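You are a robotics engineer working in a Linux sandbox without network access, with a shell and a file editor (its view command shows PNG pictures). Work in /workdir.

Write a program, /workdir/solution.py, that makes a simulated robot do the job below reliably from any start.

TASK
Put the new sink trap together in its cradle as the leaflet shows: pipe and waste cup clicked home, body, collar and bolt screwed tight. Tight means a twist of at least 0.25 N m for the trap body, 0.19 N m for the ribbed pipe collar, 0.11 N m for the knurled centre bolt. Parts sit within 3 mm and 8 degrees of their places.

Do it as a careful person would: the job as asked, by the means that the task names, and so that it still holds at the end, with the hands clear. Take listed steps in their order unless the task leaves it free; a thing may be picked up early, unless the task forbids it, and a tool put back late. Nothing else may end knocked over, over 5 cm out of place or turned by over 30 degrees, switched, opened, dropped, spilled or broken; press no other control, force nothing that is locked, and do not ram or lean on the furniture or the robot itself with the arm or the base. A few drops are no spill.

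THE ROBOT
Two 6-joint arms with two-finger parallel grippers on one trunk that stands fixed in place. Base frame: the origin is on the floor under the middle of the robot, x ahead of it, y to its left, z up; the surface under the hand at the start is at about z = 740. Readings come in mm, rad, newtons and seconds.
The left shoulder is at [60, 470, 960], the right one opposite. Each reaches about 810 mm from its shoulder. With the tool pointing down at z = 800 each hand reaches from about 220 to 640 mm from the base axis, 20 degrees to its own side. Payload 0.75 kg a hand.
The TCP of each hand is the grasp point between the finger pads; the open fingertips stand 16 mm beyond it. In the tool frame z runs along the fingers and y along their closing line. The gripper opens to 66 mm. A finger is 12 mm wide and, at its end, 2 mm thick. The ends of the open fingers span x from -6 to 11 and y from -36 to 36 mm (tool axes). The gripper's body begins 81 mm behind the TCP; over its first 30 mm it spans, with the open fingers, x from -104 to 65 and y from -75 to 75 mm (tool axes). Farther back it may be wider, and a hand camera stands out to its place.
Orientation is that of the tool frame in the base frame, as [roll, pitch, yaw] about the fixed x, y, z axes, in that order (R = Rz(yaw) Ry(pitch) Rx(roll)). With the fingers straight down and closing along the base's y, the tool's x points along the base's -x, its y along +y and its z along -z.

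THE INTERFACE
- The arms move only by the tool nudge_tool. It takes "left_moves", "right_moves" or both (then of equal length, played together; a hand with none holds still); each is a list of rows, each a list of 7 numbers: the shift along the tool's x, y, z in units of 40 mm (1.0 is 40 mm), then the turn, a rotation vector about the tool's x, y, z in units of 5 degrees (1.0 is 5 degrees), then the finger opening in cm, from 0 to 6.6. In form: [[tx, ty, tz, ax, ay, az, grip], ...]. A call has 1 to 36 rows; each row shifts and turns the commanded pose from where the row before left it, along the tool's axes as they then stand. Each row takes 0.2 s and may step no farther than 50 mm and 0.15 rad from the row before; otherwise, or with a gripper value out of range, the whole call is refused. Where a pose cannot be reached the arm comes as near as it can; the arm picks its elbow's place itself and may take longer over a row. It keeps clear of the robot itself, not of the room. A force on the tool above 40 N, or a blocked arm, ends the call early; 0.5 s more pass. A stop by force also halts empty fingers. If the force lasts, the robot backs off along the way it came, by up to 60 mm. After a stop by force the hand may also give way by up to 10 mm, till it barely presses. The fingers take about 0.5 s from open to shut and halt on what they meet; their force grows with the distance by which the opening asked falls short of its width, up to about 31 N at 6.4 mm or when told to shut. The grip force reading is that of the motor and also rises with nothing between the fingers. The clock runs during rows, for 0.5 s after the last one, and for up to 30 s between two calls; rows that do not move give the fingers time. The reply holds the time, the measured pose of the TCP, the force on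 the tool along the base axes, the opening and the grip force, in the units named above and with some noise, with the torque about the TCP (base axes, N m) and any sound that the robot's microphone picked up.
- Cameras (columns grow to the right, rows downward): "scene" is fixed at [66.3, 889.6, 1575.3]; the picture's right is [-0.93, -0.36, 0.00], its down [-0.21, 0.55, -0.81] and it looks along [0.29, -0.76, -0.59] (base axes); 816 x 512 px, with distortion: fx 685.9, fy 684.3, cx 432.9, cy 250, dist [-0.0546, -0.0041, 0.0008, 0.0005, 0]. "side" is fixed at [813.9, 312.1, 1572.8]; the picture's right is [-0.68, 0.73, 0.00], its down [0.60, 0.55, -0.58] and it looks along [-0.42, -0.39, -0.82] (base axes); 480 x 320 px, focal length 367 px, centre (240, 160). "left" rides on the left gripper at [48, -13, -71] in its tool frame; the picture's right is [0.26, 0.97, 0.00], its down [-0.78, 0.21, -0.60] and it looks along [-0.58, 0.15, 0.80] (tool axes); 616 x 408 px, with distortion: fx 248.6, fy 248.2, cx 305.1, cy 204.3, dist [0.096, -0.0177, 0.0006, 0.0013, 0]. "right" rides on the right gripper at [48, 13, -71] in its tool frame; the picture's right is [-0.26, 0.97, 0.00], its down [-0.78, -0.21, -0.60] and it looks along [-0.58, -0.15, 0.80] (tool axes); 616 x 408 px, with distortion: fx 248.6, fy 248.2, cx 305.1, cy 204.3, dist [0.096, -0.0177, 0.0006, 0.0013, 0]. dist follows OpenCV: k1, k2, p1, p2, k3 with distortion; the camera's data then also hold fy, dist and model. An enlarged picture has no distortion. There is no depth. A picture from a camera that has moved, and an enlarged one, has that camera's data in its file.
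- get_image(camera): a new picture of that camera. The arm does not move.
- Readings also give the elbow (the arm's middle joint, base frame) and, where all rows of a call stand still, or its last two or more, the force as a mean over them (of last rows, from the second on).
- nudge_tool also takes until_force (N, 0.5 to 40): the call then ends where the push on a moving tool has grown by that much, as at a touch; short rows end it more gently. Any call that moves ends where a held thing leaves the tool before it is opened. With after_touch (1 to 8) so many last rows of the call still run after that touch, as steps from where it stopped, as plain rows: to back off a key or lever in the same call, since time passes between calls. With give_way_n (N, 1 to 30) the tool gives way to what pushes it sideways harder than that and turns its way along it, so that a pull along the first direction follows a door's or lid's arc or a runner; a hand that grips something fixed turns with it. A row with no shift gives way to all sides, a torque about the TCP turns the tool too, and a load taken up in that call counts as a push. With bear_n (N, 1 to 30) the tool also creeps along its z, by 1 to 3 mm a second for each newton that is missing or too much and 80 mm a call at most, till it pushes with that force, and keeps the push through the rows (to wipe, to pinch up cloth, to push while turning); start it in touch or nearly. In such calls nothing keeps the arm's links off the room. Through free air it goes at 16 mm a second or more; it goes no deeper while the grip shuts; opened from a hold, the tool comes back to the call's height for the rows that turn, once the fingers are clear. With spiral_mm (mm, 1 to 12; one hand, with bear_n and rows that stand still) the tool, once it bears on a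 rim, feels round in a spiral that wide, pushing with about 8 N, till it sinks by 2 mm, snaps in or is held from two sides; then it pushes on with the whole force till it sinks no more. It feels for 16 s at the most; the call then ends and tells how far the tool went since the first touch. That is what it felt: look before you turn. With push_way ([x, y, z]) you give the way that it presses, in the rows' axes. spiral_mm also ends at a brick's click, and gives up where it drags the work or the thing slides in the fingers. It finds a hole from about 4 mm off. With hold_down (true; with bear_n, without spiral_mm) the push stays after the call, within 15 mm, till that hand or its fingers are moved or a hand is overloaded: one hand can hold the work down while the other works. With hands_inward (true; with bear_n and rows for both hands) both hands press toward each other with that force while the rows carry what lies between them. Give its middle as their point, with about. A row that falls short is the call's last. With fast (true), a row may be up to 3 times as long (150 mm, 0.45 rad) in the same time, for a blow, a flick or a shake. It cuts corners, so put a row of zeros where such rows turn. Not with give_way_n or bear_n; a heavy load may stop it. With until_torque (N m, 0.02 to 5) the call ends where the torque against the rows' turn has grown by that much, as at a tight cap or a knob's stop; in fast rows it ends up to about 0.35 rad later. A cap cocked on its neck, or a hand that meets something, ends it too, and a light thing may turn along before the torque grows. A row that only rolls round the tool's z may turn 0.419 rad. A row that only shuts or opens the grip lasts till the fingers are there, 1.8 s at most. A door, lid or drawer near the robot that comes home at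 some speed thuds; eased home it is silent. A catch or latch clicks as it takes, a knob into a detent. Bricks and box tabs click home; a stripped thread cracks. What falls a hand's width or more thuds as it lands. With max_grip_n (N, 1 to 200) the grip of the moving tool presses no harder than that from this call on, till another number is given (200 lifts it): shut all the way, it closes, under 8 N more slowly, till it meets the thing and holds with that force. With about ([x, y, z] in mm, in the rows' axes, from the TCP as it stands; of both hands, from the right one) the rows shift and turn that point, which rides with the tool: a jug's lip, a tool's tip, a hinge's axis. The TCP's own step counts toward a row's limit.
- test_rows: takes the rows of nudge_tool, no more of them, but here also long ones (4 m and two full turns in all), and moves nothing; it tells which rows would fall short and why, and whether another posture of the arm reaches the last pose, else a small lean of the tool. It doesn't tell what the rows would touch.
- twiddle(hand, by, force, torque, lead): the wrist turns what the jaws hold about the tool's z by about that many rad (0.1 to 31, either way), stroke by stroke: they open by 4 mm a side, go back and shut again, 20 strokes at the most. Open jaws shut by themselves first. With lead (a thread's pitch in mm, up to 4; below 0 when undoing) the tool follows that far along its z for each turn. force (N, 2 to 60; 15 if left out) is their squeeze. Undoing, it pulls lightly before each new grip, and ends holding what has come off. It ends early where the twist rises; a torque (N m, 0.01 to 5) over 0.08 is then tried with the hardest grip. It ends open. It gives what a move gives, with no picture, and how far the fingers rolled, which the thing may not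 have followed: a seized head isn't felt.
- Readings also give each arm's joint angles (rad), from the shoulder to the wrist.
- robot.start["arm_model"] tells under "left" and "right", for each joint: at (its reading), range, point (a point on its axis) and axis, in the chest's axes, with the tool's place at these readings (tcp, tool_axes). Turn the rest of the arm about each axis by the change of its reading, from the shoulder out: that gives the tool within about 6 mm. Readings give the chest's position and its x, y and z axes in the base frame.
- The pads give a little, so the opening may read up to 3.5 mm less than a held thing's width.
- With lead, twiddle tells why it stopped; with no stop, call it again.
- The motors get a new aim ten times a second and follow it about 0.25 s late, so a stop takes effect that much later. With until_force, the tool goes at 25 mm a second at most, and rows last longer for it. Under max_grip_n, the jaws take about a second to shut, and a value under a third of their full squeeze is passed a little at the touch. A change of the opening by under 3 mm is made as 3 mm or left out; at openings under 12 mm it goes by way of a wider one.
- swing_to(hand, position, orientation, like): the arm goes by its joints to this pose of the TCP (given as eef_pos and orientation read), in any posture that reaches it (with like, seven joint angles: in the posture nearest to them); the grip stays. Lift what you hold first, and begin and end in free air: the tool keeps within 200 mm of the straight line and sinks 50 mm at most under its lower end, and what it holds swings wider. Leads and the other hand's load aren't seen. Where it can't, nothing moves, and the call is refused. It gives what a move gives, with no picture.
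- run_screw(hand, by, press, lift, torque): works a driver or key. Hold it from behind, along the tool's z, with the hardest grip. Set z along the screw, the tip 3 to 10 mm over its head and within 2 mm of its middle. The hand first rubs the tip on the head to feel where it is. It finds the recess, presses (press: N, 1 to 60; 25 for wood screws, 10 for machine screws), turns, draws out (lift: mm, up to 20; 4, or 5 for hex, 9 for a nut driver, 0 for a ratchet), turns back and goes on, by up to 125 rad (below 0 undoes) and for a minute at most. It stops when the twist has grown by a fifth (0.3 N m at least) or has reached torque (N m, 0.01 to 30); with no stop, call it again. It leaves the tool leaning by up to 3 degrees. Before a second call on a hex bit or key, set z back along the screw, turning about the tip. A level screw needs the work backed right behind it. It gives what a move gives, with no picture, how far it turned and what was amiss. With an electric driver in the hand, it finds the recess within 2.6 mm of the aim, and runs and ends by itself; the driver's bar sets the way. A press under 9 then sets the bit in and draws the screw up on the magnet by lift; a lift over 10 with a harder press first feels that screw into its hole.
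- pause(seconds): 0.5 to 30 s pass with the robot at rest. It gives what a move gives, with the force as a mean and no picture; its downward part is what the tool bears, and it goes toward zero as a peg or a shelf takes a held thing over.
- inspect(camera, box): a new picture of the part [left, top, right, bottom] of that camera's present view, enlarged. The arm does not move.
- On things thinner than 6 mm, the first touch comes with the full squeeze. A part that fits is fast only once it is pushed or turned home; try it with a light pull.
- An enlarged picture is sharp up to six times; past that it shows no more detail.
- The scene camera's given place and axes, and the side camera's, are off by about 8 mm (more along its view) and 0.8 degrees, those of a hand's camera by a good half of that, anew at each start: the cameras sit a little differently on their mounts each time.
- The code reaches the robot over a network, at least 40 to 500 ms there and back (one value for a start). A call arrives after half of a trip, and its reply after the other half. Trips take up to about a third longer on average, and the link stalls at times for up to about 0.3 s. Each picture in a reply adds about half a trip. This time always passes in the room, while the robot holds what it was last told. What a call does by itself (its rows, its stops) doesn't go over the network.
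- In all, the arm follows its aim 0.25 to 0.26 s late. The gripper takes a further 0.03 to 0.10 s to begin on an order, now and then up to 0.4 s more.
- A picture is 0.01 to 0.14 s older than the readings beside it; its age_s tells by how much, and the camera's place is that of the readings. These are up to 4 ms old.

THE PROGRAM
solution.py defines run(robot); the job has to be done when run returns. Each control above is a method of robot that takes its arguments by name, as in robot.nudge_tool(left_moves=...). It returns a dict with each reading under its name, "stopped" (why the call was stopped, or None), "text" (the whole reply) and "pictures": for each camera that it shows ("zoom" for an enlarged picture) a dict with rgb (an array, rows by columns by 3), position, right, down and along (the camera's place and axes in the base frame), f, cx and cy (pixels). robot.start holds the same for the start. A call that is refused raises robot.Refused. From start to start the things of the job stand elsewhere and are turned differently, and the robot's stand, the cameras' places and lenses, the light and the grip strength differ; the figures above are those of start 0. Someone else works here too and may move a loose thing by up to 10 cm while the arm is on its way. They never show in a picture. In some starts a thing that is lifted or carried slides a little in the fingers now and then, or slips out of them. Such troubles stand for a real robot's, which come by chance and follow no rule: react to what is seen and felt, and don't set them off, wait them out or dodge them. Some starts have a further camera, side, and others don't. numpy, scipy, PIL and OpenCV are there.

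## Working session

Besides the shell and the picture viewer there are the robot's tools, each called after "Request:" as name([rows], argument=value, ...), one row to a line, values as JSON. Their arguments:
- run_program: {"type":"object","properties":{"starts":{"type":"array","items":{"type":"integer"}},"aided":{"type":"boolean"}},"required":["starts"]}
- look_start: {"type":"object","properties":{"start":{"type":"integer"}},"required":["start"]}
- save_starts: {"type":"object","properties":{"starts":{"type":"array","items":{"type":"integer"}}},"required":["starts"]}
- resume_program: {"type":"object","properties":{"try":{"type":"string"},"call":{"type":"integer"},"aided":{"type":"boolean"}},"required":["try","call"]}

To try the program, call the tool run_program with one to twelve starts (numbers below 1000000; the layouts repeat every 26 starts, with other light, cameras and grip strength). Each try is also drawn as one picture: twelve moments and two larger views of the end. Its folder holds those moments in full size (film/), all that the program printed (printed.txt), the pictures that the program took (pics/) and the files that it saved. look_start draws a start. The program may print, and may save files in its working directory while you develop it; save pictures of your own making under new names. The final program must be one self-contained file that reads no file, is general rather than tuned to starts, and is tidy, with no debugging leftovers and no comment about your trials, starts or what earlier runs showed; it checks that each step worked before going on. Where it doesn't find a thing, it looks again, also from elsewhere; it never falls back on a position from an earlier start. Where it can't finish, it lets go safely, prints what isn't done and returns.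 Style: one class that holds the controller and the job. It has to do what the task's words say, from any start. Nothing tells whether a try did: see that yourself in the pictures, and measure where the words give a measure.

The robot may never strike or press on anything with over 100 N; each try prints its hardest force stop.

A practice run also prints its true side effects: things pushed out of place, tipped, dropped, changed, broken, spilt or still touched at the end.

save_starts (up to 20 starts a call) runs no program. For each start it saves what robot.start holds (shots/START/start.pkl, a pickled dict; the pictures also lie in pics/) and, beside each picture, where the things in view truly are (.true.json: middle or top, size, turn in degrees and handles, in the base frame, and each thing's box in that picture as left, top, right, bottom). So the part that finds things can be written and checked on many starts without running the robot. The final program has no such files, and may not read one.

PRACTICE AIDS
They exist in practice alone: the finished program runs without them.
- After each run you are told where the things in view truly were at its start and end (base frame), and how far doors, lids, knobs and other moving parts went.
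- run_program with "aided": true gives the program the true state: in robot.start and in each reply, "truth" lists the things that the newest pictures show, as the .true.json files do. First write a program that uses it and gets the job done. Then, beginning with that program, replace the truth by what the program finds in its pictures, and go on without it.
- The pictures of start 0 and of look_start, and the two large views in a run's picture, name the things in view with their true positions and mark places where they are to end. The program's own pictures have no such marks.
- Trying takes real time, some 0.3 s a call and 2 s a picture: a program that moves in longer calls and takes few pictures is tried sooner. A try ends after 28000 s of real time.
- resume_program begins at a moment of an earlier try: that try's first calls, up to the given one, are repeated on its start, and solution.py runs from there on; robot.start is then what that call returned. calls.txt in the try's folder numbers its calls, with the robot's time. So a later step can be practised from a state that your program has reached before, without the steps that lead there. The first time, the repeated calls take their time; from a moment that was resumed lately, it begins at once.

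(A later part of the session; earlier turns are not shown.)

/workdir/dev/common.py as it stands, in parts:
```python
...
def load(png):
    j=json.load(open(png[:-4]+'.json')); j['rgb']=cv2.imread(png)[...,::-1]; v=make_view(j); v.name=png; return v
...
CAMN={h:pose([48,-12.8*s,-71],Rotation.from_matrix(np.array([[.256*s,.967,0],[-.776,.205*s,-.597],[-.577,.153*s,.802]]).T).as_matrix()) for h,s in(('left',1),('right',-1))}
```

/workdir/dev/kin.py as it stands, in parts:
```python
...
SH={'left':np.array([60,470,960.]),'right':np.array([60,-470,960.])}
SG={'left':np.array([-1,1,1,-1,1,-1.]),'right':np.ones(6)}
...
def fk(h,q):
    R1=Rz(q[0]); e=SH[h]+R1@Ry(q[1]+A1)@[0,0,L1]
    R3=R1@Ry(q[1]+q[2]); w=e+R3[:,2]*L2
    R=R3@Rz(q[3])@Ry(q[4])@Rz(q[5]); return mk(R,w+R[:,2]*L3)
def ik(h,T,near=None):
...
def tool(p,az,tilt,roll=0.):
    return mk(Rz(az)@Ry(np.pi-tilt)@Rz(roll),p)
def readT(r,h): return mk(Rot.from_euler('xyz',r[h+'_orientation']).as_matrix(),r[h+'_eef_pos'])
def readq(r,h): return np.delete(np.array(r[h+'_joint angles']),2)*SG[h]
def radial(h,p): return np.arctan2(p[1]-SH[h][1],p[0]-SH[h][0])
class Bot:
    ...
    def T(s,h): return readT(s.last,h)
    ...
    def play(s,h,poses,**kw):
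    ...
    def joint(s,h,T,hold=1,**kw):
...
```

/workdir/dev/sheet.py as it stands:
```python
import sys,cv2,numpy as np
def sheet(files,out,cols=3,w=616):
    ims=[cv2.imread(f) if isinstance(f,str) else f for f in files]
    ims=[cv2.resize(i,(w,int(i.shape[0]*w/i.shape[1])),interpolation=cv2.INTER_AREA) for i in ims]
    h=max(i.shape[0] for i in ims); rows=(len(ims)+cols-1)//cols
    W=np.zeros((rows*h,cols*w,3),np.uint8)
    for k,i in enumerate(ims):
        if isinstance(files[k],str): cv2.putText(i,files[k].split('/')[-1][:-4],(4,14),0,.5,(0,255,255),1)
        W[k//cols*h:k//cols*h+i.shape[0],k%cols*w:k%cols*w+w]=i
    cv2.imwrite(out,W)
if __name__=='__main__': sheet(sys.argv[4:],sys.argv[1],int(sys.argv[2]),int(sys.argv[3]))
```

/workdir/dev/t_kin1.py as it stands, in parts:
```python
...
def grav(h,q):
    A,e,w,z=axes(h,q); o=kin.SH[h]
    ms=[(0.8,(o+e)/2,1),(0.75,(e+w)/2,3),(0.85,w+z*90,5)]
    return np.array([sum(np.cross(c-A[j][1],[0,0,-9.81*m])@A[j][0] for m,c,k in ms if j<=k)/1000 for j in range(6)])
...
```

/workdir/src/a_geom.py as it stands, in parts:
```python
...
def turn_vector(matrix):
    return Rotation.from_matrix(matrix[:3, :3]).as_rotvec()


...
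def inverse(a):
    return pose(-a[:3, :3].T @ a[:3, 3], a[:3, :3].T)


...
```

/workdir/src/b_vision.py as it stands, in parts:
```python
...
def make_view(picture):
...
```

```bash
cd /workdir/dev; cat > t_kin3.py <<'E'
from common import *
import kin
for s in (0,15):
    st,out=pickle.load(open(f'/workdir/runs/009_start{s}/data.pkl','rb')); h='right'
    q0=kin.ik(h,out[0]['cmd']); print(s,q0)
    rows={}
    for o in out:
        r=o['r']; q=kin.readq(r,h); qr=kin.ik(h,kin.readT(r,h),q); qc=kin.ik(h,o['cmd'],q)
        rows.setdefault(o['tag'],[]).append((r['t'],(qc-q0)*1e3,(qr-q0)*1e3,(q-q0)*1e3,np.array(r[h+'_contact_force']),kin.readT(r,h)[:3,3]-o['cmd'][:3,3]))
    for tag,R in rows.items():
        if tag[0]=='j':
            j=int(tag[1]); print(tag,'cmd ',np.array([x[1][j] for x in R]).round(0).astype(int)); print(tag,'read',np.array([x[2][j] for x in R]).round(0).astype(int))
        else:
            for x in R: print(tag,x[0],x[2].round(1),x[4],x[5].round(1))
E
python t_kin3.py
```

```text
0 [ 0.75  0.55  1.3   0.    0.74 -0.  ]
go 5.0 [  3.9 -12.2   9.8  -1.8  14.4   6. ] [-3.5 -3.8  0.1] [-4.8 -1.6  2. ]
creep 6.0 [ 3.4 -9.7  5.8  0.1 12.9  2.5] [-2.9 -3.2 -0.1] [-3.9 -0.8  2.2]
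creep 7.1 [  3.3 -10.1   6.6   0.2  10.5   2.3] [-3.3 -1.7  0.7] [-3.7 -0.7  2.4]
creep 8.2 [ 3.5 -9.2  4.7 -1.4 11.5  5.3] [-2.5 -2.7 -0.3] [-3.4 -0.6  2.5]
creep 9.2 [ 2.8 -9.6  4.7 -0.9 11.9  4.3] [-3.3 -2.   0. ] [-3.2 -0.9  2.7]
creep 12.8 [ 2.4 -8.5  3.1 -0.6 10.4  3.8] [-1.2 -1.6  0.5] [-2.6 -0.6  2.8]
creep 16.4 [ 2.7 -7.9  2.5 -4.1  9.4  6.6] [-1.1 -1.3  0.4] [-2.2 -0.6  2.8]
creep 19.9 [ 2.  -6.  -0.2 -3.6 10.2  5.6] [-1.2 -1.   0.4] [-1.6 -0.5  2.6]
creep 23.5 [ 1.7 -5.1 -0.6 -3.4  9.7  5.3] [-1.  -1.   0.4] [-1.4 -0.5  2.3]
j0 cmd  [  2   4   6   8  10  12  10   8   6   4   2   0  -2  -4  -6  -8 -10 -12 -10  -8  -6  -4  -2   0]
j0 read [  2   1   4   4   8  10   9  10   8   8   6   3   0  -2  -4  -5  -8  -9  -9 -10  -9  -9  -8  -4]
j1 cmd  [  6  12  18  24  30  36  30  24  18  12   6   0  -6 -12 -18 -24 -30 -36 -30 -24 -18 -12  -6   0]
j1 read [-1  3 11 14 21 24 25 26 25 25 26 24 26 24 17 11  9 -2 -2 -2 -2 -3 -2 -2]
j2 cmd  [  3   6   9  12  15  18  15  12   9   6   3   0  -3  -6  -9 -12 -15 -18 -15 -12  -9  -6  -3   0]
j2 read [  2   1   3  12  10  11  13  12  12  13   7  -3  -2  -5 -12 -14 -13 -18 -18 -18 -16 -10  -9  -5]
j3 cmd  [  3   6   9  12  15  18  15  12   9   6   3   0  -3  -6  -9 -12 -15 -18 -15 -12  -9  -6  -3   0]
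j3 read [  2   2  11  11  11  22  22  20  17   8   6   6   6  -5  -5  -5 -17 -18 -18 -18  -5  -5  -5   5]
j4 cmd  [  3   6   9  12  15  18  15  12   9   6   3   0  -3  -6  -9 -12 -15 -18 -15 -12  -9  -6  -3   0]
j4 read [ 5  3  6 10  9 24 24 25 21 15 12  7  8  8 -2 -3 -3 -5 -7 -7 -9 -2 -2  0]
j5 cmd  [  3   6   9  12  15  18  15  12   9   6   3   0  -3  -6  -9 -12 -15 -18 -15 -12  -9  -6  -3   0]
j5 read [ -1  -1   4   3   3   3   3   6   6   7   7  -4  -3  -4  -2  -5  -5 -18 -18 -18 -18  -4  -7  -7]
s1 137.8 [-1.1 36.6 -1.8  7.9  5.2 -5.4] [ 2.3  2.8 -0.5] [ -1.7  -1.  -21.8]
s1 138.8 [-1.6 35.5 -4.5  8.3  8.  -6.2] [ 2.3  3.1 -1.6] [ -1.3  -1.  -20.4]
s1 139.9 [-1.8 35.2 -5.7  8.4  9.5 -6.3] [ 2.3  2.  -1.2] [ -1.2  -1.  -19.9]
s1 142.5 [-2.  32.7 -3.1  8.6  5.4 -6.8] [ 2.2  1.9 -0.6] [ -1.  -1. -19.]
s1 148.0 [-2.9 30.5 -4.5 10.   6.  -9.4] [ 2.6  2.1 -0.3] [ -0.5  -1.  -17.2]
s1 158.6 [-3.3 25.3 -3.5  9.5  4.2 -8.5] [1.5 0.7 0. ] [ -0.1  -1.  -14.3]
s1 160.4 [ -3.6 -10.   -8.7   5.6  10.7  -9.2] [0.7 0.7 0.8] [ 1.4 -0.6  8.3]
s1 161.4 [-3.4 -6.9 -8.5  5.4 10.4 -9. ] [ 0.2 -0.1  1.3] [ 1.3 -0.6  6.4]
s1 162.5 [-3.3 -6.9 -7.5  5.3  9.4 -8.8] [-0.6 -0.9  0.6] [ 1.2 -0.6  6.1]
s1 165.0 [-2.9 -5.5 -8.2  5.  10.7 -8.2] [-0.7  0.5  1.2] [ 1.  -0.5  5.4]
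s1 170.6 [-2.9 -3.6 -7.3  5.   9.9 -8.2] [-0.8 -1.4  0.5] [ 0.9 -0.6  4. ]
s1 181.2 [-2.9 -1.8 -4.5  4.9  6.3 -6.5] [-0.9 -0.5  0.4] [ 0.8 -0.7  2.2]
s2 182.9 [-2.7 -1.7  1.5  6.2  6.2 -5.5] [-3.1 -2.6 -0.4] [-0.5 -1.5 -0.2]
s2 184.0 [-2.9 -0.7 -2.   7.1  6.7 -7.3] [-2.8 -3.4  0.4] [ 0.1 -1.   0.5]
s2 185.1 [-2.8 -0.  -3.5  7.   7.5 -7.1] [-1.9 -2.  -0.8] [ 0.2 -0.8  0.6]
s2 187.6 [-2.6  0.  -3.5  6.9  5.5 -6.9] [-3.  -2.2  0.5] [ 0.4 -0.5  0.8]
s2 193.2 [-2.3  0.5 -3.6  6.7  3.2 -6.4] [-2.1 -2.3  0. ] [ 0.6 -0.1  0.8]
s2 203.8 [-2.1  2.7 -6.5  7.3  5.8 -7.5] [-1.  -0.9  0.2] [0.6 0.2 0.3]
s2 205.5 [ -1.8   2.3 -14.2   5.5   3.9  -4.3] [0.7 0.8 1.5] [2.3 1.7 3.8]
s2 206.6 [ -2.5   3.7 -13.6   8.3   4.9  -6.1] [0.5 0.5 1.2] [2.1 1.4 2.6]
s2 207.6 [ -2.5   3.6 -12.    8.3   3.4  -6.1] [ 0.2  0.3 -0.1] [2.  1.3 2.2]
s2 210.2 [ -2.6   4.5 -11.2   7.6   3.7  -4.8] [-1.2 -0.2  1.3] [1.9 1.  1.3]
s2 215.8 [-2.7  4.7 -9.4  8.4  4.8 -6.4] [ 0.3 -0.4  1.5] [1.4 0.6 0.4]
s2 226.3 [-2.4  6.9 -8.1  6.7  3.2 -4.8] [-0.2  0.5  1. ] [ 1.3  0.5 -1.3]
d 228.3 [ -2.3  44.  -10.9   2.9   9.   -2.9] [ 2.   1.1 -1.8] [  0.3  -1.1 -23.1]
d 231.3 [ -1.1  17.5 -11.4   7.1   7.9  -2.2] [0.6 1.6 0.9] [ 0.5  0.9 -6.9]
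d 233.2 [ -1.5  -3.  -10.4   6.    8.4  -3.5] [-1.8 -1.8  0.9] [1.  0.8 5. ]
d 236.4 [-0.9 15.3 -3.7  4.8  7.4 -3. ] [ 1.5  1.9 -0.3] [-0.7 -0.5 -8.5]
15 [ 0.75  0.55  1.3   0.    0.74 -0.  ]
go 4.8 [ -1.9 -10.3   3.4   3.2  18.9   1.6] [-4.2 -3.6 -0.3] [-2.3 -3.1  2.9]
creep 6.1 [-2.9 -7.2 -1.5  5.4 17.7 -0.9] [-3.4 -2.1  0.2] [-1.1 -2.4  3.1]
creep 7.4 [-3.2 -7.4 -1.2  5.6 15.6 -1.3] [-2.7 -1.8  0.2] [-0.8 -2.3  3.3]
creep 8.6 [-3.  -6.5 -3.5  5.5 15.9 -1. ] [-4.4 -2.8  0.2] [-0.5 -1.9  3.6]
creep 9.9 [-3.1 -5.8 -5.   5.6 16.8 -1.2] [-2.9 -1.9  0.6] [-0.3 -1.8  3.7]
creep 13.6 [-3.7 -5.3 -5.2  6.  14.4 -1.9] [-2.8 -1.8  1. ] [ 0.2 -1.7  3.7]
creep 17.4 [-4.1 -4.  -7.4  6.3 15.4 -2.5] [-1.8 -1.  -0.3] [ 0.6 -1.6  3.7]
creep 21.1 [-4.  -3.5 -7.5  6.3 13.  -2.5] [-0.7 -1.1 -0.8] [ 0.9 -1.3  3.7]
creep 24.8 [ -3.3  -1.4 -10.7   2.8  16.2   2.4] [-1.3 -0.7 -0.5] [ 1.1 -1.2  3.4]
j0 cmd  [  2   4   6   8  10  12  10   8   6   4   2   0  -2  -4  -6  -8 -10 -12 -10  -8  -6  -4  -2   0]
j0 read [ -4   0   4   7   8   8   8   9   7   5   4   1   0   0  -3  -6  -6 -10 -10 -10  -7  -6  -5  -1]
j1 cmd  [  6  12  18  24  30  36  30  24  18  12   6   0  -6 -12 -18 -24 -30 -36 -30 -24 -18 -12  -6   0]
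j1 read [ 2  5  8 15 24 28 28 27 28 28 28 27 26 25 21 13  7  4 -1 -1 -1 -1 -2 -1]
j2 cmd  [  3   6   9  12  15  18  15  12   9   6   3   0  -3  -6  -9 -12 -15 -18 -15 -12  -9  -6  -3   0]
j2 read [ -2  -1   6  11  12  18  19  13   9   9  11   7   5   3  -2  -3  -8 -14 -15 -17 -14 -17 -11  -9]
j3 cmd  [  3   6   9  12  15  18  15  12   9   6   3   0  -3  -6  -9 -12 -15 -18 -15 -12  -9  -6  -3   0]
j3 read [ -1  -1  15  19  17  17  17  17  15  15   9   6   3   3  -4  -3  -9 -15 -15 -15  -5  -5   2   1]
j4 cmd  [  3   6   9  12  15  18  15  12   9   6   3   0  -3  -6  -9 -12 -15 -18 -15 -12  -9  -6  -3   0]
j4 read [ 8  8  8  7 10 22 22 19 18 19  9  9  4  4  4  2 -7 -7 -9 -9 -9 -9 -8 -5]
j5 cmd  [  3   6   9  12  15  18  15  12   9   6   3   0  -3  -6  -9 -12 -15 -18 -15 -12  -9  -6  -3   0]
j5 read [  3   3   6   6  14  14  17  17  14  12  12   5   5   5   0  -7  -7 -14 -14 -12 -15 -12  -6  -6]
s1 165.0 [ 0.6 36.4 -1.8  1.2  2.4 -3.4] [ 3.2  2.5 -0.6] [ -1.4  -0.6 -21.4]
s1 166.2 [ 0.9 35.3 -1.6  1.   3.3 -3. ] [ 2.3  2.7 -1.4] [ -1.6  -0.6 -20.9]
s1 167.5 [ 0.9 34.8 -2.2  1.   4.4 -3. ] [ 2.6  2.5 -1.6] [ -1.6  -0.6 -20.5]
s1 170.2 [ 0.7 32.7 -1.3  1.9  3.6 -4.7] [ 2.5  2.7 -1.8] [ -1.6  -0.6 -19.5]
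s1 176.0 [-0.1 30.4 -2.6  3.2  6.2 -5.5] [ 2.4  1.7 -1.7] [ -1.4  -0.8 -17.9]
s1 186.7 [ 0.1 25.4 -0.4  3.4  5.  -3.7] [ 1.9  1.9 -0.2] [ -1.6  -0.8 -15.6]
s1 188.9 [ -1.2 -13.8   2.4   4.3  -0.6  -7.1] [0.2 0.5 1.2] [-0.  -0.2  7.4]
s1 190.1 [ -0.9 -13.1   3.7   4.1  -2.6  -6.8] [0.9 0.3 1.5] [-0.1 -0.1  6.7]
s1 191.5 [ -1.1 -11.9   2.6   4.2  -0.7  -6.9] [-0.2 -0.5  2.1] [-0.1 -0.2  6.2]
s1 194.3 [ -0.5 -11.9   6.1   3.8  -4.2  -6.2] [ 0.3 -0.1  3.2] [-0.5 -0.2  5.2]
s1 200.0 [ -1.9 -10.4   7.5   5.6  -4.2  -9.6] [-0.5  0.4  1.1] [-0.4 -0.9  3.7]
s1 210.8 [ -2.2  -7.5   8.2   5.8  -5.6 -10. ] [-0.8 -1.   1.1] [-0.3 -1.   1.9]
s2 212.8 [-1.1 -2.1 -0.9  1.9  7.  -6.1] [-4.5 -4.1 -0.6] [-0.4 -0.9  0.9]
s2 214.1 [-0.3  1.1 -9.2  1.3 10.1 -5. ] [-4.2 -3.3  0.4] [0.4 0.4 1.9]
s2 215.3 [-0.1  0.7 -8.2  1.2  7.5 -4.8] [-4.1 -4.1 -0.7] [0.5 0.6 2. ]
s2 218.1 [ -0.1   1.6 -11.    2.    9.5  -6.2] [-3.6 -1.4 -0.6] [0.7 0.9 2.4]
s2 223.8 [  0.6   2.8 -13.1   1.4  10.3  -5.2] [-2.6 -2.2 -0.2] [0.7 1.4 2.4]
s2 234.6 [  1.5   6.2 -16.3   0.7  12.1  -3.9] [-1.1 -0.9  0.6] [0.7 2.  1.4]
s2 236.7 [  2.2   6.5 -16.7   1.    5.2   0.7] [3.1 2.3 0.7] [1.3 3.2 2.1]
s2 237.9 [  1.2   6.8 -12.8   1.8   6.   -0.6] [0.9 1.  0.6] [0.8 2.1 0.3]
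s2 239.2 [  1.4   6.5 -10.8   1.7   4.4  -0.4] [1.6 0.9 0.8] [ 0.6  2.  -0.1]
s2 241.9 [  1.6   7.3 -10.1   1.5   4.9  -0.1] [0.9 1.3 0.3] [ 0.3  1.9 -0.9]
s2 247.7 [ 1.   6.7 -6.8  1.9  4.1 -1. ] [ 0.1 -0.3  1. ] [-0.   1.2 -1.8]
s2 258.4 [ 1.3  7.8 -7.3  1.7  5.5 -0.6] [-0.9  0.3 -0.1] [-0.2  1.2 -2.4]
d 260.8 [  0.4  42.7 -11.2   2.4   8.5  -3.6] [ 2.6  2.6 -0.9] [ -0.6   0.2 -22.2]
d 263.9 [ -0.4  26.  -14.4   3.7   8.4  -0.9] [2.6 2.1 0.8] [  0.8   1.1 -10.9]
d 266.2 [ -1.3 -11.1  -9.3   4.4   4.4  -2.2] [1.1 0.  1.7] [1.5 1.1 9.9]
d 269.4 [ 1.9 10.4  0.9 -1.7  6.7  6. ] [-0.1  0.4  0.1] [-1.9 -0.5 -7.3]
```

```bash
cd /workdir/dev; cat > t_kin3.py <<'E'
from common import *
import kin
for s in (0,15):
    st,out=pickle.load(open(f'/workdir/runs/009_start{s}/data.pkl','rb')); h='right'
    q0=kin.ik(h,out[0]['cmd']); print(s,q0)
    rows={}
    for o in out:
        r=o['r']; q=kin.readq(r,h); qr=kin.ik(h,kin.readT(r,h),q); qc=kin.ik(h,o['cmd'],q)
        rows.setdefault(o['tag'],[]).append((r['t'],(qc-q0)*1e3,(qr-q0)*1e3,(q-q0)*1e3,np.array(r[h+'_contact_force']),kin.readT(r,h)[:3,3]-o['cmd'][:3,3], kin.fk(h,q)[:3,3]-kin.readT(r,h)[:3,3]))
    for tag,R in rows.items():
        if tag[0]=='j' and s==0:
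            j=int(tag[1]); print(tag,'cmd',np.array([x[1][j] for x in R]).round(0).astype(int)); print(np.array([x[3] for x in R]).round(0).astype(int).T); 
            if j in(0,3): print(np.array([x[5] for x in R]).T.round(1)); print(np.array([x[6] for x in R]).T.round(1))
        elif tag=='creep':
            for x in R: print(tag,x[0],x[3].round(1),x[5].round(1),x[6].round(1))
print(out[3]['r']['text'])
E
python t_kin3.py
```

```text
0 [ 0.75  0.55  1.3   0.    0.74 -0.  ]
creep 6.0 [ 3.9 -8.7  3.5 -0.  12.6  3. ] [-3.9 -0.8  2.2] [0.3 0.6 0.3]
creep 7.1 [ 3.9 -7.7  3.5 -0.  12.6  3. ] [-3.7 -0.7  2.4] [ 0.1  0.5 -0.5]
creep 8.2 [ 1.9 -7.7  1.5 -0.  12.6  2. ] [-3.4 -0.6  2.5] [ 0.9 -0.1  0.2]
creep 9.2 [ 1.9 -7.7  1.5 -0.  12.6  2. ] [-3.2 -0.9  2.7] [0.7 0.2 0. ]
creep 12.8 [ 1.9 -5.7  0.5 -0.  10.6  2. ] [-2.6 -0.6  2.8] [ 0.5  0.2 -0.7]
creep 16.4 [ 1.9 -5.7 -1.5 -2.  10.6  2. ] [-2.2 -0.6  2.8] [0.7 0.4 0.1]
creep 19.9 [ 1.9 -3.7 -1.5 -2.  10.6  2. ] [-1.6 -0.5  2.6] [ 0.1  0.2 -0.9]
creep 23.5 [ 1.9 -3.7 -1.5 -2.  10.6  2. ] [-1.4 -0.5  2.3] [-0.1  0.2 -0.6]
j0 cmd [  2   4   6   8  10  12  10   8   6   4   2   0  -2  -4  -6  -8 -10 -12 -10  -8  -6  -4  -2   0]
[[  2   2   4   4   9   9   9   9   9   7   6   4   0  -1  -3  -5  -8 -10 -10 -10 -10 -10  -8  -5]
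 [ -4  -4  -4  -2  -2  -2  -2  -2  -2  -2  -2  -2  -1  -1  -1  -1  -1  -1  -1  -1  -1  -1   1   1]
 [ -1  -1  -1  -3  -3  -3  -3  -5  -5  -5  -5  -5  -5  -5  -5  -5  -5  -5  -5  -5  -5  -5  -5  -5]
 [ -2  -3  -5  -3  -3  -3  -3  -3   0  -2  -2  -2   2   2   2   2   2   3   2   2   7   7   7   5]
 [ 11  11  10  10  10  10  10  10  11  11  10  10  10  10  10  10  10  10  10  10  10  10  10  10]
 [  2   2   5   0   0   2   2   2  -3   2   2   0  -3  -2  -2  -2  -3  -2   2   3  -7  -7  -7  -2]]
[[-0.6  0.4  0.6  0.9  0.   0.5 -0.3 -1.1 -1.6 -2.3 -2.1 -1.7 -1.5 -1.8 -1.7 -2.  -1.9 -1.9 -0.9  0.1  0.3  1.2  1.7  1. ]
 [-1.4 -2.4 -2.5 -2.7 -1.8 -2.2 -1.  -0.   0.3  1.   0.9  0.9  0.8  0.7  0.5  0.9  0.7  1.1  0.  -1.  -1.1 -1.9 -2.5 -1.9]
 [ 2.3  2.2  1.9  2.1  2.   2.   2.2  2.3  2.3  2.3  2.2  2.2  2.   1.9  1.8  1.7  1.5  1.5  1.4  1.3  1.3  1.3  1.6  1.1]]
[[-0.1 -0.3 -0.1  0.6  0.2  0.6  0.5  0.9  0.2  1.   0.5  0.2  0.4  0.3  0.1  0.4  0.8  0.7  0.6  0.4  0.5  0.5 -0.   0.4]
 [ 0.2  0.2  0.3  0.1  0.5  0.  -0.3 -0.   0.7 -0.2  0.4  0.5  0.1  0.7  0.8  0.4  0.2 -0.1 -0.   0.1 -0.2 -0.2  0.3 -0. ]
 [-0.6 -0.5 -0.1 -0.7 -0.6 -0.6 -0.8 -0.1 -0.2 -0.2 -0.  -0.  -0.4 -0.3 -0.2 -0.1  0.1  0.1  0.2  0.3  0.3  0.3 -1.2 -0.7]]
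j1 cmd [  6  12  18  24  30  36  30  24  18  12   6   0  -6 -12 -18 -24 -30 -36 -30 -24 -18 -12  -6   0]
[[ -5  -5  -3  -3  -3  -3  -3  -3  -3  -3  -1  -1  -1  -1  -1   0   0   0   0   0   0   0   0   0]
 [  1   6  11  17  22  27  27  27  27  27  27  27  27  25  18  11  10  -1  -1  -1  -1  -1  -1  -1]
 [ -5  -5  -5  -3  -3  -3  -3  -3  -3  -5  -5  -5 -10 -10  -6  -6  -5  -5  -5  -5  -3  -3  -3  -3]
 [  5   5   0   2   0   0   0   0  -3  -3  -3  -5  -3  -2   5   3   0   0   0   2   2   0   0   2]
 [  8   5   5  -1   3   1   3   6   8   8  10  10   8   8   8   8   6   5   3   3  -1   3   6   3]
 [  0  -5  -2  -2   0   0   0   0   3   3   3   3   7   7  -5  -2   0   0   0   0   0   0   0   0]]
j2 cmd [  3   6   9  12  15  18  15  12   9   6   3   0  -3  -6  -9 -12 -15 -18 -15 -12  -9  -6  -3   0]
[[ -1  -1  -1  -1  -1  -1  -1  -1  -1  -1  -1  -1  -1  -1  -1  -1  -1  -1  -1  -1  -1  -1  -1  -1]
 [ -1  -1  -1  -1  -1  -1  -1   1   1   1   1   1   1   1   1   1   1   1   1   3   3   3   3   3]
 [ -1  -1  -1   9   9   9  13  13  11  11   8  -3  -5  -6 -13 -15 -15 -20 -20 -20 -19 -12 -12  -8]
 [  2   0   0   0   5   5   5   5   5   5   2   2   0   0   0  -2   3   5   3   3   3   3   2   2]
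 [ -1   6   6   1   3   3   3   6   6   6   5   8   8   8  11  11  11  11  10   6   6   1  11   8]
 [  0   0   0   0  -2  -2  -2  -2  -2  -2  -2  -2  -2  -2  -2  -2  -2  -2  -2  -2  -2  -2  -2  -2]]
j3 cmd [  3   6   9  12  15  18  15  12   9   6   3   0  -3  -6  -9 -12 -15 -18 -15 -12  -9  -6  -3   0]
[[ -1  -1  -1  -1  -1  -1  -1  -1  -1  -1  -1  -1  -1  -1  -1  -1  -1  -1  -1  -1  -1  -1  -1  -1]
 [  3   3   3   3   3   3   3   3   3   5   5   5   5   5   5   5   5   5   5   5   5   5   5   5]
 [ -8  -8  -8  -8  -8  -8  -6  -6  -8  -8  -8  -8  -8  -6  -6  -6  -6  -6  -6  -6  -6  -6  -6  -6]
 [  2   2  12  12  12  23  24  19  17   7   7   7   7  -5  -5  -5 -17 -17 -17 -17  -7  -7  -7   3]
 [  8   8   6   6   6   6   6  11  11  11  11  11  10   6   6   6   6   6   6   6   6   6   6   6]
 [ -2  -2  -3  -3  -3  -7  -7  -7  -7  -5  -5  -5  -5  -2  -2  -2   3   3   3   3   2   2   2   0]]
[[ 0.9  1.2  0.5  0.8  1.1  0.5  0.2 -0.3 -0.5  0.1 -0.1 -0.4 -0.6  0.7  0.4  0.1  0.8  0.4  0.7  1.   0.4  0.7  1.   0.5]
 [-0.3 -0.6  0.1 -0.2 -0.5  0.3  0.6 -0.3  0.  -0.7 -0.4 -0.1  0.3 -0.6 -0.3 -0.  -1.  -0.6 -0.9 -1.1 -0.3 -0.6 -0.8 -0. ]
 [ 1.   0.8  1.1  1.   0.9  0.6  0.4 -0.2 -0.1 -0.  -0.1 -0.2 -0.2 -0.4 -0.5 -0.6 -0.8 -0.9 -0.9 -1.  -0.9 -0.8 -0.8 -0.8]]
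[[ 0.2  0.2  0.5  0.5  0.5  0.3 -0.1 -0.1  0.4  0.4  0.3  0.3  0.4  0.   0.1  0.1  0.2  0.3  0.3  0.3  0.3  0.2  0.2  0.1]
 [ 0.2  0.2  0.4  0.4  0.4  0.4  0.2  0.3  0.5  0.4  0.4  0.4  0.4  0.6  0.6  0.6  0.7  0.6  0.6  0.5  0.4  0.4  0.3  0.2]
 [-0.5 -0.3 -0.3 -0.2 -0.1  0.2 -0.4 -0.3  0.3 -1.  -0.9 -0.8 -0.7 -0.8 -0.7 -0.6 -0.4 -0.3 -0.3 -0.2 -0.3 -0.4 -0.4 -0.4]]
j4 cmd [  3   6   9  12  15  18  15  12   9   6   3   0  -3  -6  -9 -12 -15 -18 -15 -12  -9  -6  -3   0]
[[-1 -1 -1 -1 -1 -1 -1 -1 -1 -1 -1 -1 -1 -1 -1 -1 -1 -1 -1 -1 -1 -1 -1 -1]
 [ 5  6  6  6  6  6  6  6  6  6  6  6  6  6  6  6  6  6  6  6  6  6  6  6]
 [-6 -5 -5 -5 -5 -5 -5 -5 -8 -8 -8 -8 -8 -8 -8 -8 -8 -8 -8 -8 -6 -6 -6 -6]
 [ 3  3  5 -3 -3  2  2  0  0  2 -2  2  5  5 -2 -2 -2  5  5  5  7 -2 -2 -2]
 [ 6  6  6 11 11 24 24 24 24 17 13 11 10 10 -1 -1 -1 -2 -4 -4 -6  1  1  3]
 [ 0  0  0  0  0  0  0  0  0  0  0  0  0  0  2  2  2  2  0  0  0  0  0  0]]
j5 cmd [  3   6   9  12  15  18  15  12   9   6   3   0  -3  -6  -9 -12 -15 -18 -15 -12  -9  -6  -3   0]
[[ -1  -1  -1  -1  -1  -1  -1  -1  -1  -1  -1  -1  -1  -1  -1  -1  -1  -1  -1  -1  -1  -1  -1  -1]
 [  6   8   8   8   8   8   8   8   8   8   8   8   8   8   8   8   8   8   8   8   8   8   8   8]
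 [ -6  -6  -6  -6  -6  -6  -6  -6  -6  -6  -6  -5  -5  -5  -5  -5  -5  -5  -5  -5  -5  -3  -5  -5]
 [ -2  -2   2   2   2   2   3   3   3   2   2   5   5   5   0   0   0   3   3   3   3   0   5   5]
 [  3   3   5   5   5   5   5   5   5   5   5   5   5   5   5   5   5   5   5   5   5   6   8  10]
 [  0   0   3   5   5   5   5   5   5   5   5  -3  -3  -3  -5  -5  -7 -17 -17 -17 -17  -5  -7  -7]]
15 [ 0.75  0.55  1.3   0.    0.74 -0.  ]
creep 6.1 [-3.1 -5.7 -3.5  5.  17.6 -2. ] [-1.1 -2.4  3.1] [ 0.5  0.2 -0.1]
creep 7.4 [-3.1 -5.7 -5.5  5.  17.6 -2. ] [-0.8 -2.3  3.3] [0.5 0.4 0.4]
creep 8.6 [-3.1 -5.7 -5.5  5.  17.6 -2. ] [-0.5 -1.9  3.6] [0.2 0.  0.1]
creep 9.9 [-3.1 -3.7 -6.5  5.  16.6 -2. ] [-0.3 -1.8  3.7] [ 0.3  0.2 -0.7]
creep 13.6 [-3.1 -3.7 -8.5  5.  16.6 -2. ] [ 0.2 -1.7  3.7] [0.2 0.4 0.1]
creep 17.4 [ -3.1  -1.7 -10.5   5.   16.6  -2. ] [ 0.6 -1.6  3.7] [ 0.1  0.6 -0.3]
creep 21.1 [ -3.1  -1.7 -10.5   5.   16.6  -2. ] [ 0.9 -1.3  3.7] [-0.2  0.3 -0.3]
creep 24.8 [ -5.1  -0.7 -10.5   5.   14.6  -2. ] [ 1.1 -1.2  3.4] [ 0.7 -0.4 -0.4]
t: 8.6
left_eef_pos: [301.3, 398.5, 1046.2]
left_orientation: [-3.129, 0.087, -3.14]
left_contact_force: [1.6, -0.2, 0.8]
left_mean force: [2.07, -0.77, 0.79]
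left_ft_torque: [-0.03, 0.08, 0.01]
left_finger_gap: 66.0
left_grip_force: 0.1
left_joint angles: [0.3, -0.412, 0.0, 2.026, -0.014, 1.44, 0.302]
left_elbow: [-1.9, 488.9, 1258.9]
right_eef_pos: [499.5, -61.9, 933.6]
right_orientation: [3.136, 0.544, -2.398]
right_contact_force: [-4.4, -2.8, 0.2]
right_mean force: [-3.16, -2.54, 0.18]
right_ft_torque: [-0.09, 0.02, 0.0]
right_finger_gap: 66.0
right_grip_force: 0.0
right_joint angles: [0.747, 0.548, 0.0, 1.293, 0.005, 0.757, -0.002]
right_elbow: [211.8, -328.9, 1184.8]
chest position: [0.0, 0.0, 960.1]
chest axes: [[1.0, 0.0, 0.0], [0.0, 1.0, 0.0], [0.0, 0.0, 1.0]]
```

```bash
cd /workdir; cat > solution.py <<'E'
import sys; sys.path.insert(0,'/workdir/dev')
from kin import *
import json,pickle
def run(robot):
    b=Bot(robot); out=[]; rng=np.random.default_rng(2)
    def rec(tag,h,r): out.append(dict(tag=tag,h=h,cmd=b.cmd[h].copy(),r={k:v for k,v in r.items() if k!='pictures'}))
    def swing(h,T):
        q=ik(h,T); like=np.insert(q*SG[h],2,0)
        r=robot.swing_to(hand=h,position=T[:3,3].tolist(),orientation=Rot.from_matrix(T[:3,:3]).as_euler('xyz').tolist(),like=like.tolist())
        b.last=r; b.cmd[h]=T; rec('swing',h,r); return r
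    r=swing('right',tool([300,-400,1050],0,.1)); print(r['text'])
    for h in ('left','right'):
        s=1 if h=='left' else -1
        swing(h,tool([330,200*s,1050],0,.1))
        n=0
        while n<16:
            P=np.array([rng.uniform(280,560),s*rng.uniform(-60,420),rng.uniform(940,1040)])
            az=radial(h,P)+rng.uniform(-.8,.8); T=tool(P,az,rng.uniform(0,.9),0)
            q=ik(h,T)
            if q is None or q[2]<.5 or q[4]<.3 or abs(q[3])>1.6: continue
            n+=1
            b.joint(h,T)
            d=np.array([.04,.09,.06,.06,.06,.06])*rng.choice([-1,1],6)
            for sg in (1,-1):
                r=b.play(h,[fk(h,q+sg*d*k) for k in (.3,.6,1,1,1,.8,.6,.4,.2,0,0)]); rec('edge',h,r); out[-1]['dir']=-sg*np.sign(d)
        swing(h,tool([300,400*s,1050],0,.1))
    # side pictures of the right hand
    swing('left',tool([380,230,1000],-1.57,.9))
    swing('right',tool([380,-100,960],0,0))
    robot.get_image(camera='left')
    swing('right',tool([380,-100,960],1.57,0))
    robot.get_image(camera='left')
    swing('left',tool([300,400,1050],0,.1))
    pickle.dump((robot.start,out),open('data.pkl','wb'))
E
```

```text
(no output)
```

Request:
run_program(starts=[0,15,31])

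```text
start 0: the program ran to its end; ended at 286 s after 107 calls; force stops 0; side effects: none; picture: runs/010_start0/film.png
truly, at the start (base frame, mm): red bowl seal middle [400.0, 135.0, 761.0], turned -90.0 degrees; blue pipe washer middle [535.0, 155.0, 762.0], turned -90.0 degrees; black waste gasket middle [395.0, -180.0, 761.0], turned -90.0 degrees; waste flange middle [432.0, -384.0, 752.0], turned 83.0 degrees; domed stopper middle [621.0, -272.0, 761.0], turned 25.0 degrees; trap body middle [351.0, 257.0, 790.0], turned 91.0 degrees; tail pipe middle [581.0, 76.0, 797.0], turned -137.0 degrees; ribbed pipe collar middle [489.0, -90.0, 761.0], turned -108.0 degrees; waste cup middle [511.0, 87.0, 773.0], turned -76.0 degrees; knurled centre bolt middle [635.0, 23.0, 770.0], turned -77.0 degrees; trap bowl middle [525.0, -5.0, 778.0], turned -90.0 degrees; teal trap board middle [480.0, -5.0, 755.0], turned -90.0 degrees
truly, at the end (base frame, mm): red bowl seal middle [400.0, 135.0, 761.0], turned -90.0 degrees; blue pipe washer middle [535.0, 155.0, 762.0], turned -90.0 degrees; black waste gasket middle [395.0, -180.0, 761.0], turned -90.0 degrees; waste flange middle [432.0, -384.0, 752.0], turned 83.0 degrees; domed stopper middle [621.0, -272.0, 761.0], turned 25.0 degrees; trap body middle [351.0, 257.0, 790.0], turned 91.0 degrees; tail pipe middle [581.0, 76.0, 797.0], turned -137.0 degrees; ribbed pipe collar middle [489.0, -90.0, 761.0], turned -108.0 degrees; waste cup middle [511.0, 87.0, 773.0], turned -76.0 degrees; knurled centre bolt middle [635.0, 23.0, 770.0], turned -77.0 degrees; teal trap board middle [480.0, -5.0, 755.0], turned -90.0 degrees; trap bowl middle [525.0, -5.0, 778.0], turned -90.0 degrees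; leaflet middle [762.0, -7.0, 873.0], turned -91.0 degrees
t: 1.5
left_eef_pos: [342.8, 90.0, 1036.6]
left_orientation: [3.133, -0.005, -3.141]
left_contact_force: [1.7, -2.3, 0.8]
left_ft_torque: [0.04, 0.06, 0.03]
left_finger_gap: 66.1
left_grip_force: 0.0
left_joint angles: [0.93, 0.421, 0.0, 1.061, 0.0, 1.67, 0.93]
left_elbow: [166.2, 327.9, 1209.0]
right_eef_pos: [300.9, -397.9, 1045.6]
right_orientation: [-3.14, 0.076, 3.142]
right_contact_force: [2.8, 0.9, 1.6]
right_ft_torque: [0.0, 0.11, -0.01]
right_finger_gap: 66.1
right_grip_force: 0.0
right_joint angles: [0.311, -0.401, 0.0, 2.021, -0.026, 1.45, 0.314]
right_elbow: [-0.0, -489.0, 1258.9]
chest position: [-0.1, 0.0, 960.2]
chest axes: [[1.0, -0.0001, 0.0], [0.0001, 1.0, 0.0], [0.0, 0.0, 1.0]]

start 15: the program ran to its end; ended at 304 s after 107 calls; force stops 0; side effects: none; picture: runs/010_start15/film.png
truly, at the start (base frame, mm): red bowl seal middle [400.0, 135.0, 761.0], turned -90.0 degrees; blue pipe washer middle [535.0, 155.0, 762.0], turned -90.0 degrees; black waste gasket middle [395.0, -180.0, 761.0], turned -90.0 degrees; waste flange middle [453.0, -337.0, 757.0], turned 38.0 degrees; domed stopper middle [608.0, -321.0, 761.0], turned 152.0 degrees; trap body middle [496.0, 321.0, 790.0], turned 54.0 degrees; tail pipe middle [613.0, 289.0, 797.0], turned 161.0 degrees; ribbed pipe collar middle [444.0, -57.0, 761.0], turned 131.0 degrees; waste cup middle [332.0, -78.0, 773.0], turned 144.0 degrees; knurled centre bolt middle [632.0, -114.0, 770.0], turned -2.0 degrees; teal trap board middle [480.0, -5.0, 755.0], turned -90.0 degrees; trap bowl middle [525.0, -5.0, 778.0], turned -90.0 degrees
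truly, at the end (base frame, mm): red bowl seal middle [400.0, 135.0, 761.0], turned -90.0 degrees; blue pipe washer middle [535.0, 155.0, 762.0], turned -90.0 degrees; black waste gasket middle [395.0, -180.0, 761.0], turned -90.0 degrees; waste flange middle [453.0, -337.0, 757.0], turned 38.0 degrees; domed stopper middle [608.0, -321.0, 761.0], turned 152.0 degrees; trap body middle [496.0, 321.0, 790.0], turned 54.0 degrees; tail pipe middle [613.0, 289.0, 797.0], turned 161.0 degrees; ribbed pipe collar middle [444.0, -57.0, 761.0], turned 131.0 degrees; waste cup middle [332.0, -78.0, 773.0], turned 144.0 degrees; knurled centre bolt middle [632.0, -114.0, 770.0], turned -2.0 degrees; teal trap board middle [480.0, -5.0, 755.0], turned -90.0 degrees; trap bowl middle [525.0, -5.0, 778.0], turned -90.0 degrees; leaflet middle [812.0, -82.0, 873.0], turned -78.0 degrees
t: 1.6
left_eef_pos: [322.4, 147.4, 1005.1]
left_orientation: [3.131, -0.007, 3.141]
left_contact_force: [-0.2, 0.7, -1.2]
left_ft_torque: [-0.08, -0.01, 0.01]
left_finger_gap: 66.0
left_grip_force: 0.1
left_joint angles: [0.888, 0.209, 0.0, 1.482, 0.0, 1.463, 0.887]
left_elbow: [135.9, 375.9, 1240.9]
right_eef_pos: [302.2, -397.5, 1045.1]
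right_orientation: [-3.137, 0.075, -3.138]
right_contact_force: [3.3, 0.8, 1.3]
right_ft_torque: [-0.04, 0.1, 0.02]
right_finger_gap: 66.0
right_grip_force: 0.0
right_joint angles: [0.312, -0.396, 0.0, 2.018, -0.028, 1.452, 0.311]
right_elbow: [2.1, -488.9, 1260.0]
chest position: [0.0, 0.0, 960.1]
chest axes: [[1.0, -0.0001, 0.0], [0.0001, 1.0, 0.0], [0.0, 0.0, 1.0]]

start 31: the program ran to its end; ended at 316 s after 107 calls; force stops 0; side effects: none; picture: runs/010_start31/film.png
truly, at the start (base frame, mm): red bowl seal middle [400.0, 135.0, 761.0], turned -90.0 degrees; blue pipe washer middle [535.0, 155.0, 762.0], turned -90.0 degrees; black waste gasket middle [395.0, -180.0, 761.0], turned -90.0 degrees; waste flange middle [449.0, -327.0, 757.0], turned 100.0 degrees; domed stopper middle [593.0, -338.0, 761.0], turned -47.0 degrees; trap body middle [358.0, 286.0, 790.0], turned 111.0 degrees; tail pipe middle [592.0, 34.0, 797.0], turned 131.0 degrees; ribbed pipe collar middle [504.0, -195.0, 761.0], turned -96.0 degrees; waste cup middle [331.0, -9.0, 773.0], turned -83.0 degrees; knurled centre bolt middle [614.0, -220.0, 770.0], turned -16.0 degrees; trap bowl middle [525.0, -5.0, 778.0], turned -90.0 degrees; teal trap board middle [480.0, -5.0, 755.0], turned -90.0 degrees
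truly, at the end (base frame, mm): red bowl seal middle [400.0, 135.0, 761.0], turned -90.0 degrees; blue pipe washer middle [535.0, 155.0, 762.0], turned -90.0 degrees; black waste gasket middle [395.0, -180.0, 761.0], turned -90.0 degrees; waste flange middle [449.0, -327.0, 757.0], turned 100.0 degrees; domed stopper middle [593.0, -338.0, 761.0], turned -47.0 degrees; trap body middle [358.0, 286.0, 790.0], turned 111.0 degrees; tail pipe middle [592.0, 34.0, 797.0], turned 131.0 degrees; ribbed pipe collar middle [504.0, -195.0, 761.0], turned -96.0 degrees; waste cup middle [331.0, -9.0, 773.0], turned -83.0 degrees; knurled centre bolt middle [614.0, -220.0, 770.0], turned -16.0 degrees; teal trap board middle [480.0, -5.0, 755.0], turned -90.0 degrees; trap bowl middle [525.0, -5.0, 778.0], turned -90.0 degrees; leaflet middle [807.0, -44.0, 873.0], turned -88.0 degrees
t: 1.6
left_eef_pos: [392.9, 143.8, 976.8]
left_orientation: [3.131, -0.011, 3.14]
left_contact_force: [2.0, -1.5, 0.8]
left_ft_torque: [0.07, 0.1, 0.02]
left_finger_gap: 66.1
left_grip_force: 0.1
left_joint angles: [0.777, 0.398, 0.0, 1.295, 0.0, 1.463, 0.773]
left_elbow: [181.9, 349.8, 1213.1]
right_eef_pos: [301.4, -398.2, 1045.4]
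right_orientation: [-3.14, 0.077, 3.141]
right_contact_force: [2.0, 1.3, 1.7]
right_ft_torque: [0.03, 0.09, -0.06]
right_finger_gap: 66.1
right_grip_force: 0.1
right_joint angles: [0.309, -0.4, 0.0, 2.021, -0.024, 1.45, 0.311]
right_elbow: [0.9, -489.2, 1259.0]
chest position: [-0.0, -0.0, 959.9]
chest axes: [[1.0, -0.0001, 0.0], [0.0001, 1.0, 0.0], [0.0, 0.0, 1.0]]
```

```bash
cd /workdir/dev; cat > t_kin4.py <<'E'
from common import *
import kin
exec(open('t_kin1.py').read().split('for s in (1,5')[0])
from scipy.optimize import least_squares
allr=[]
for s in (0,15,31):
    st,out=pickle.load(open(f'/workdir/runs/010_start{s}/data.pkl','rb'))
    for h in ('left','right'):
        E=[];G=[];D=[]
        for o in out:
            if o['h']!=h: continue
            r=o['r']; q=kin.readq(r,h); qc=kin.ik(h,o['cmd'],q); allr.append((h,q,kin.readT(r,h),np.array(r['chest position'])))
            if o['tag']=='edge': E.append((qc-q)*1e3); G.append(grav(h,q)); D.append(o['dir'])
            elif s==0: print('swing',h,((qc-q)*1e3).round(0),(kin.readT(r,h)[:3,3]-o['cmd'][:3,3]).round(1))
        E,G,D=map(np.array,(E,G,D))
        half=((E[0::2]-E[1::2])/2*D[0::2]); mid=(E[0::2]+E[1::2])/2; g=G[0::2]
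        print(s,h,'half',half.mean(0),half.std(0),'mid',mid.mean(0),mid.std(0))
        for j in (1,2,4):
            A=np.c_[g[:,j],np.ones(len(g))]; x=np.linalg.lstsq(A,half[:,j],rcond=None)[0]; y=np.linalg.lstsq(A,mid[:,j],rcond=None)[0]
            print('    ',j,'g range',g[:,j].min().round(1),g[:,j].max().round(1),'half',x,(half[:,j]-A@x).std().round(1),'mid',y,(mid[:,j]-A@y).std().round(1))
def res(x):
    kin.L1,kin.A1,kin.L2,kin.L3=x[:4]; R=[]
    for h,q,T,c in allr:
        kin.SH[h]=np.array([x[4],x[5]*(1 if h=='left' else -1),x[6]])
        F=kin.fk(h,q+np.r_[0,x[7:9],0,x[9],0]); R.append(np.r_[F[:3,3]-T[:3,3],turn_vector(F[:3,:3]@T[:3,:3].T)*300])
    return np.ravel(R)
x0=np.array([np.hypot(300,60),np.arctan2(60,300),300,199.8,60,470,960,0,0,0]); print(res(x0).reshape(-1,6).mean(0),res(x0).reshape(-1,6).std(0))
r=least_squares(res,x0); print(r.x.round(4).tolist(),r.fun.reshape(-1,6).std(0))
M={h:[] for h in CAMN}
for s in range(26):
    st=pickle.load(open(f'/workdir/shots/{s}/start.pkl','rb'))
    for h in CAMN:
        m=inverse(kin.readT(st,h))@make_view(st['pictures'][h]).given; M[h].append(np.r_[m[:3,3],turn_vector(m)])
for h in M: print(h,np.mean(M[h],0).round(5).tolist(),np.std(M[h],0).round(4).tolist(),turn_vector(CAMN[h]).tolist())
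print(json.dumps(st['arm_model']['right'])[:1500])
E
python t_kin4.py; ls ../runs/010_start0/pics; python sheet.py ../pics/a.png 2 900 ../runs/010_start0/pics/*left.png
```

```text
swing left [  3. -41.   8.   2.  -7.   5.] [  0.8  -3.5 -13.4]
swing left [ -1. -25.   1.   5.   5.  -3.] [ 2.9 -1.3 -5.3]
swing left [ 3. -1.  1. -9. -0.  7.] [-1.3  0.  -1. ]
swing left [ -6. -24. -13.   7.   7. -12.] [ 0.1  0.1 -9.8]
0 left half [ 2.25 18.28  6.72  3.09  3.06  2.09] [1.17 2.38 1.46 2.74 1.32 2.73] mid [  0.83 -23.27  -4.02  -0.9   -0.6   -0.79] [1.69 5.01 2.18 3.08 2.28 3.28]
     1 g range 1.7 8.5 half [ 1.3  10.77] 1.1 mid [-2.84 -6.91] 2.0
     2 g range 3.5 3.9 half [0.17 6.08] 1.5 mid [-4.8  13.72] 2.1
     4 g range -0.2 0.5 half [-1.74  3.36] 1.3 mid [-3.81  0.06] 2.2
swing right [ -3. -24.   5.  -5.  -5.  -4.] [ 0.9  2.1 -4.4]
swing right [  7.   1. -18.  -6.   8.   5.] [-0.9 -2.9 -5.2]
swing right [ -6. -27.   5.  -1.   3.   5.] [ 3.4  3.  -5.1]
swing right [  5.  -3. -16.  -2.  -0.   5.] [-1.3 -4.2 -6.1]
swing right [  1. -10.  -5.   2.  -1.  -3.] [-0.4 -2.3 -6.2]
0 right half [ 2.66 17.44  3.97  2.78  1.56  3.37] [1.28 3.35 2.53 2.77 4.02 4.06] mid [  1.44 -20.1   -8.31   1.09   2.28   1.63] [1.82 6.06 4.12 3.15 3.06 3.82]
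     1 g range 2.1 8.8 half [1.63 8.29] 1.6 mid [-3.06 -2.94] 2.5
     2 g range 3.1 4.0 half [0.73 1.33] 2.5 mid [-0.25 -7.42] 4.1
     4 g range -0.4 0.4 half [12.81  0.51] 3.4 mid [-7.56  2.91] 2.8
15 left half [ 3.44 16.97  6.31  1.59  3.56  1.94] [1.46 3.08 2.9  3.35 2.6  4.2 ] mid [  0.65 -23.14  -4.49  -1.09  -1.1   -1.38] [2.49 4.31 3.42 4.1  3.11 4.01]
     1 g range 1.7 8.5 half [1.54 8.09] 1.8 mid [-2.35 -9.61] 2.0
     2 g range 3.5 4.0 half [  4.81 -11.49] 2.8 mid [-0.34 -3.22] 3.4
     4 g range -0.2 0.5 half [6.79 2.39] 2.3 mid [-8.32  0.33] 2.8
15 right half [ 2.56 17.5   7.41  2.25  1.47  3.5 ] [1.04 3.83 2.83 2.8  4.03 3.76] mid [  0.97 -21.29  -8.37  -1.38   0.82   3.  ] [1.82 5.51 4.03 3.27 2.46 3.41]
     1 g range 2.2 8.8 half [1.79 7.45] 2.1 mid [-2.69 -6.2 ] 2.6
     2 g range 3.1 4.0 half [ 3.1  -3.81] 2.8 mid [-5.54 11.66] 3.9
     4 g range -0.4 0.4 half [18.27 -0.05] 2.5 mid [-0.36  0.85] 2.5
31 left half [ 2.72 17.91  7.72 -1.97  3.84 -2.03] [ 1.1   3.92  3.19 19.83  1.68 18.29] mid [ 24.62 -19.27 -15.52  27.28  62.87   2.33] [ 90.89  14.2   44.76 109.6  246.72  13.13]
     1 g range 1.7 8.4 half [2.22 5.11] 1.5 mid [ -0.33 -17.35] 14.2
     2 g range 3.5 4.1 half [-6.81 33.02] 3.0 mid [-180.77  656.35] 34.2
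     4 g range -0.2 0.5 half [3.62 3.21] 1.6 mid [68.16 50.93] 246.5
31 right half [ 2.81 16.25  8.28  4.    2.28  1.84] [1.39 3.91 3.09 5.21 2.31 6.67] mid [  2.34 -21.42  -5.99  -2.88   0.13   4.6 ] [2.13 6.07 4.11 4.84 2.49 3.23]
     1 g range 2.2 8.8 half [1.45 8.08] 2.9 mid [-3.06 -4.18] 2.4
     2 g range 3.1 4.0 half [ 11.68 -33.93] 2.2 mid [-2.95  4.68] 4.1
     4 g range -0.4 0.4 half [9.08 1.53] 1.7 mid [-7.12  0.72] 2.2
[ 0.31  0.02 -0.18  0.    0.11 -0.02] [0.26 0.35 0.37 0.35 0.33 0.39]
[305.8169, -675.2866, 299.8158, 199.8105, 60.0797, 469.9234, 959.9106, 675.4824, -675.4829, -0.0002] [0.25 0.27 0.34 0.29 0.34 0.4 ]
left [48.15765, -12.81383, -70.58514, -0.54368, -0.41881, 1.26442] [0.3657, 0.4526, 0.2578, 0.0012, 0.0012, 0.0015] [-0.5441648594750172, -0.4186033669931024, 1.2644397249151593]
right [48.05787, 12.68521, -71.38369, -0.44838, -0.58233, 1.7594] [0.3708, 0.3763, 0.2088, 0.0013, 0.0012, 0.0011] [-0.44828499495011676, -0.5827495918966382, 1.7589118407719333]
{"at": [0.92974, 0.41347, 0.0, 1.06884, -0.00122, 1.6736, 0.92904], "range": [[-3.05433, 3.05433], [-1.81514, 1.22173], [0.0, 0.0], [0.03491, 3.10669], [-3.05433, 3.05433], [-1.8326, 2.19911], [-3.05433, 3.05433]], "point": [[60.0, -470.0, -48.1], [60.0, -470.0, 0.0], [60.0, -470.0, 0.0], [164.7, -329.7, 250.8], [283.8, -170.0, 268.4], [343.4, -90.2, 277.3], [342.6, -91.4, 172.5]], "axis": [[0.0, 0.0, 1.0], [-0.8015, 0.598, 0.0], [0.0, 0.0, 0.0], [-0.8015, 0.598, 0.0], [0.5957, 0.7984, 0.0883], [-0.8014, 0.5981, -0.0013], [-0.0075, -0.0123, -0.9999]], "slides": [false, false, false, false, false, false, false], "tcp": [342.0, -92.6, 77.6], "tool_axes": [[-1.0, 0.0003, 0.0067], [0.0002, 0.9999, -0.0123], [-0.0067, -0.0123, -0.9999]]}
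000_left.json
000_left.png
000_right.json
000_right.png
000_scene.json
000_scene.png
000_side.json
000_side.png
136_left.json
136_left.png
138_left.json
138_left.png
```

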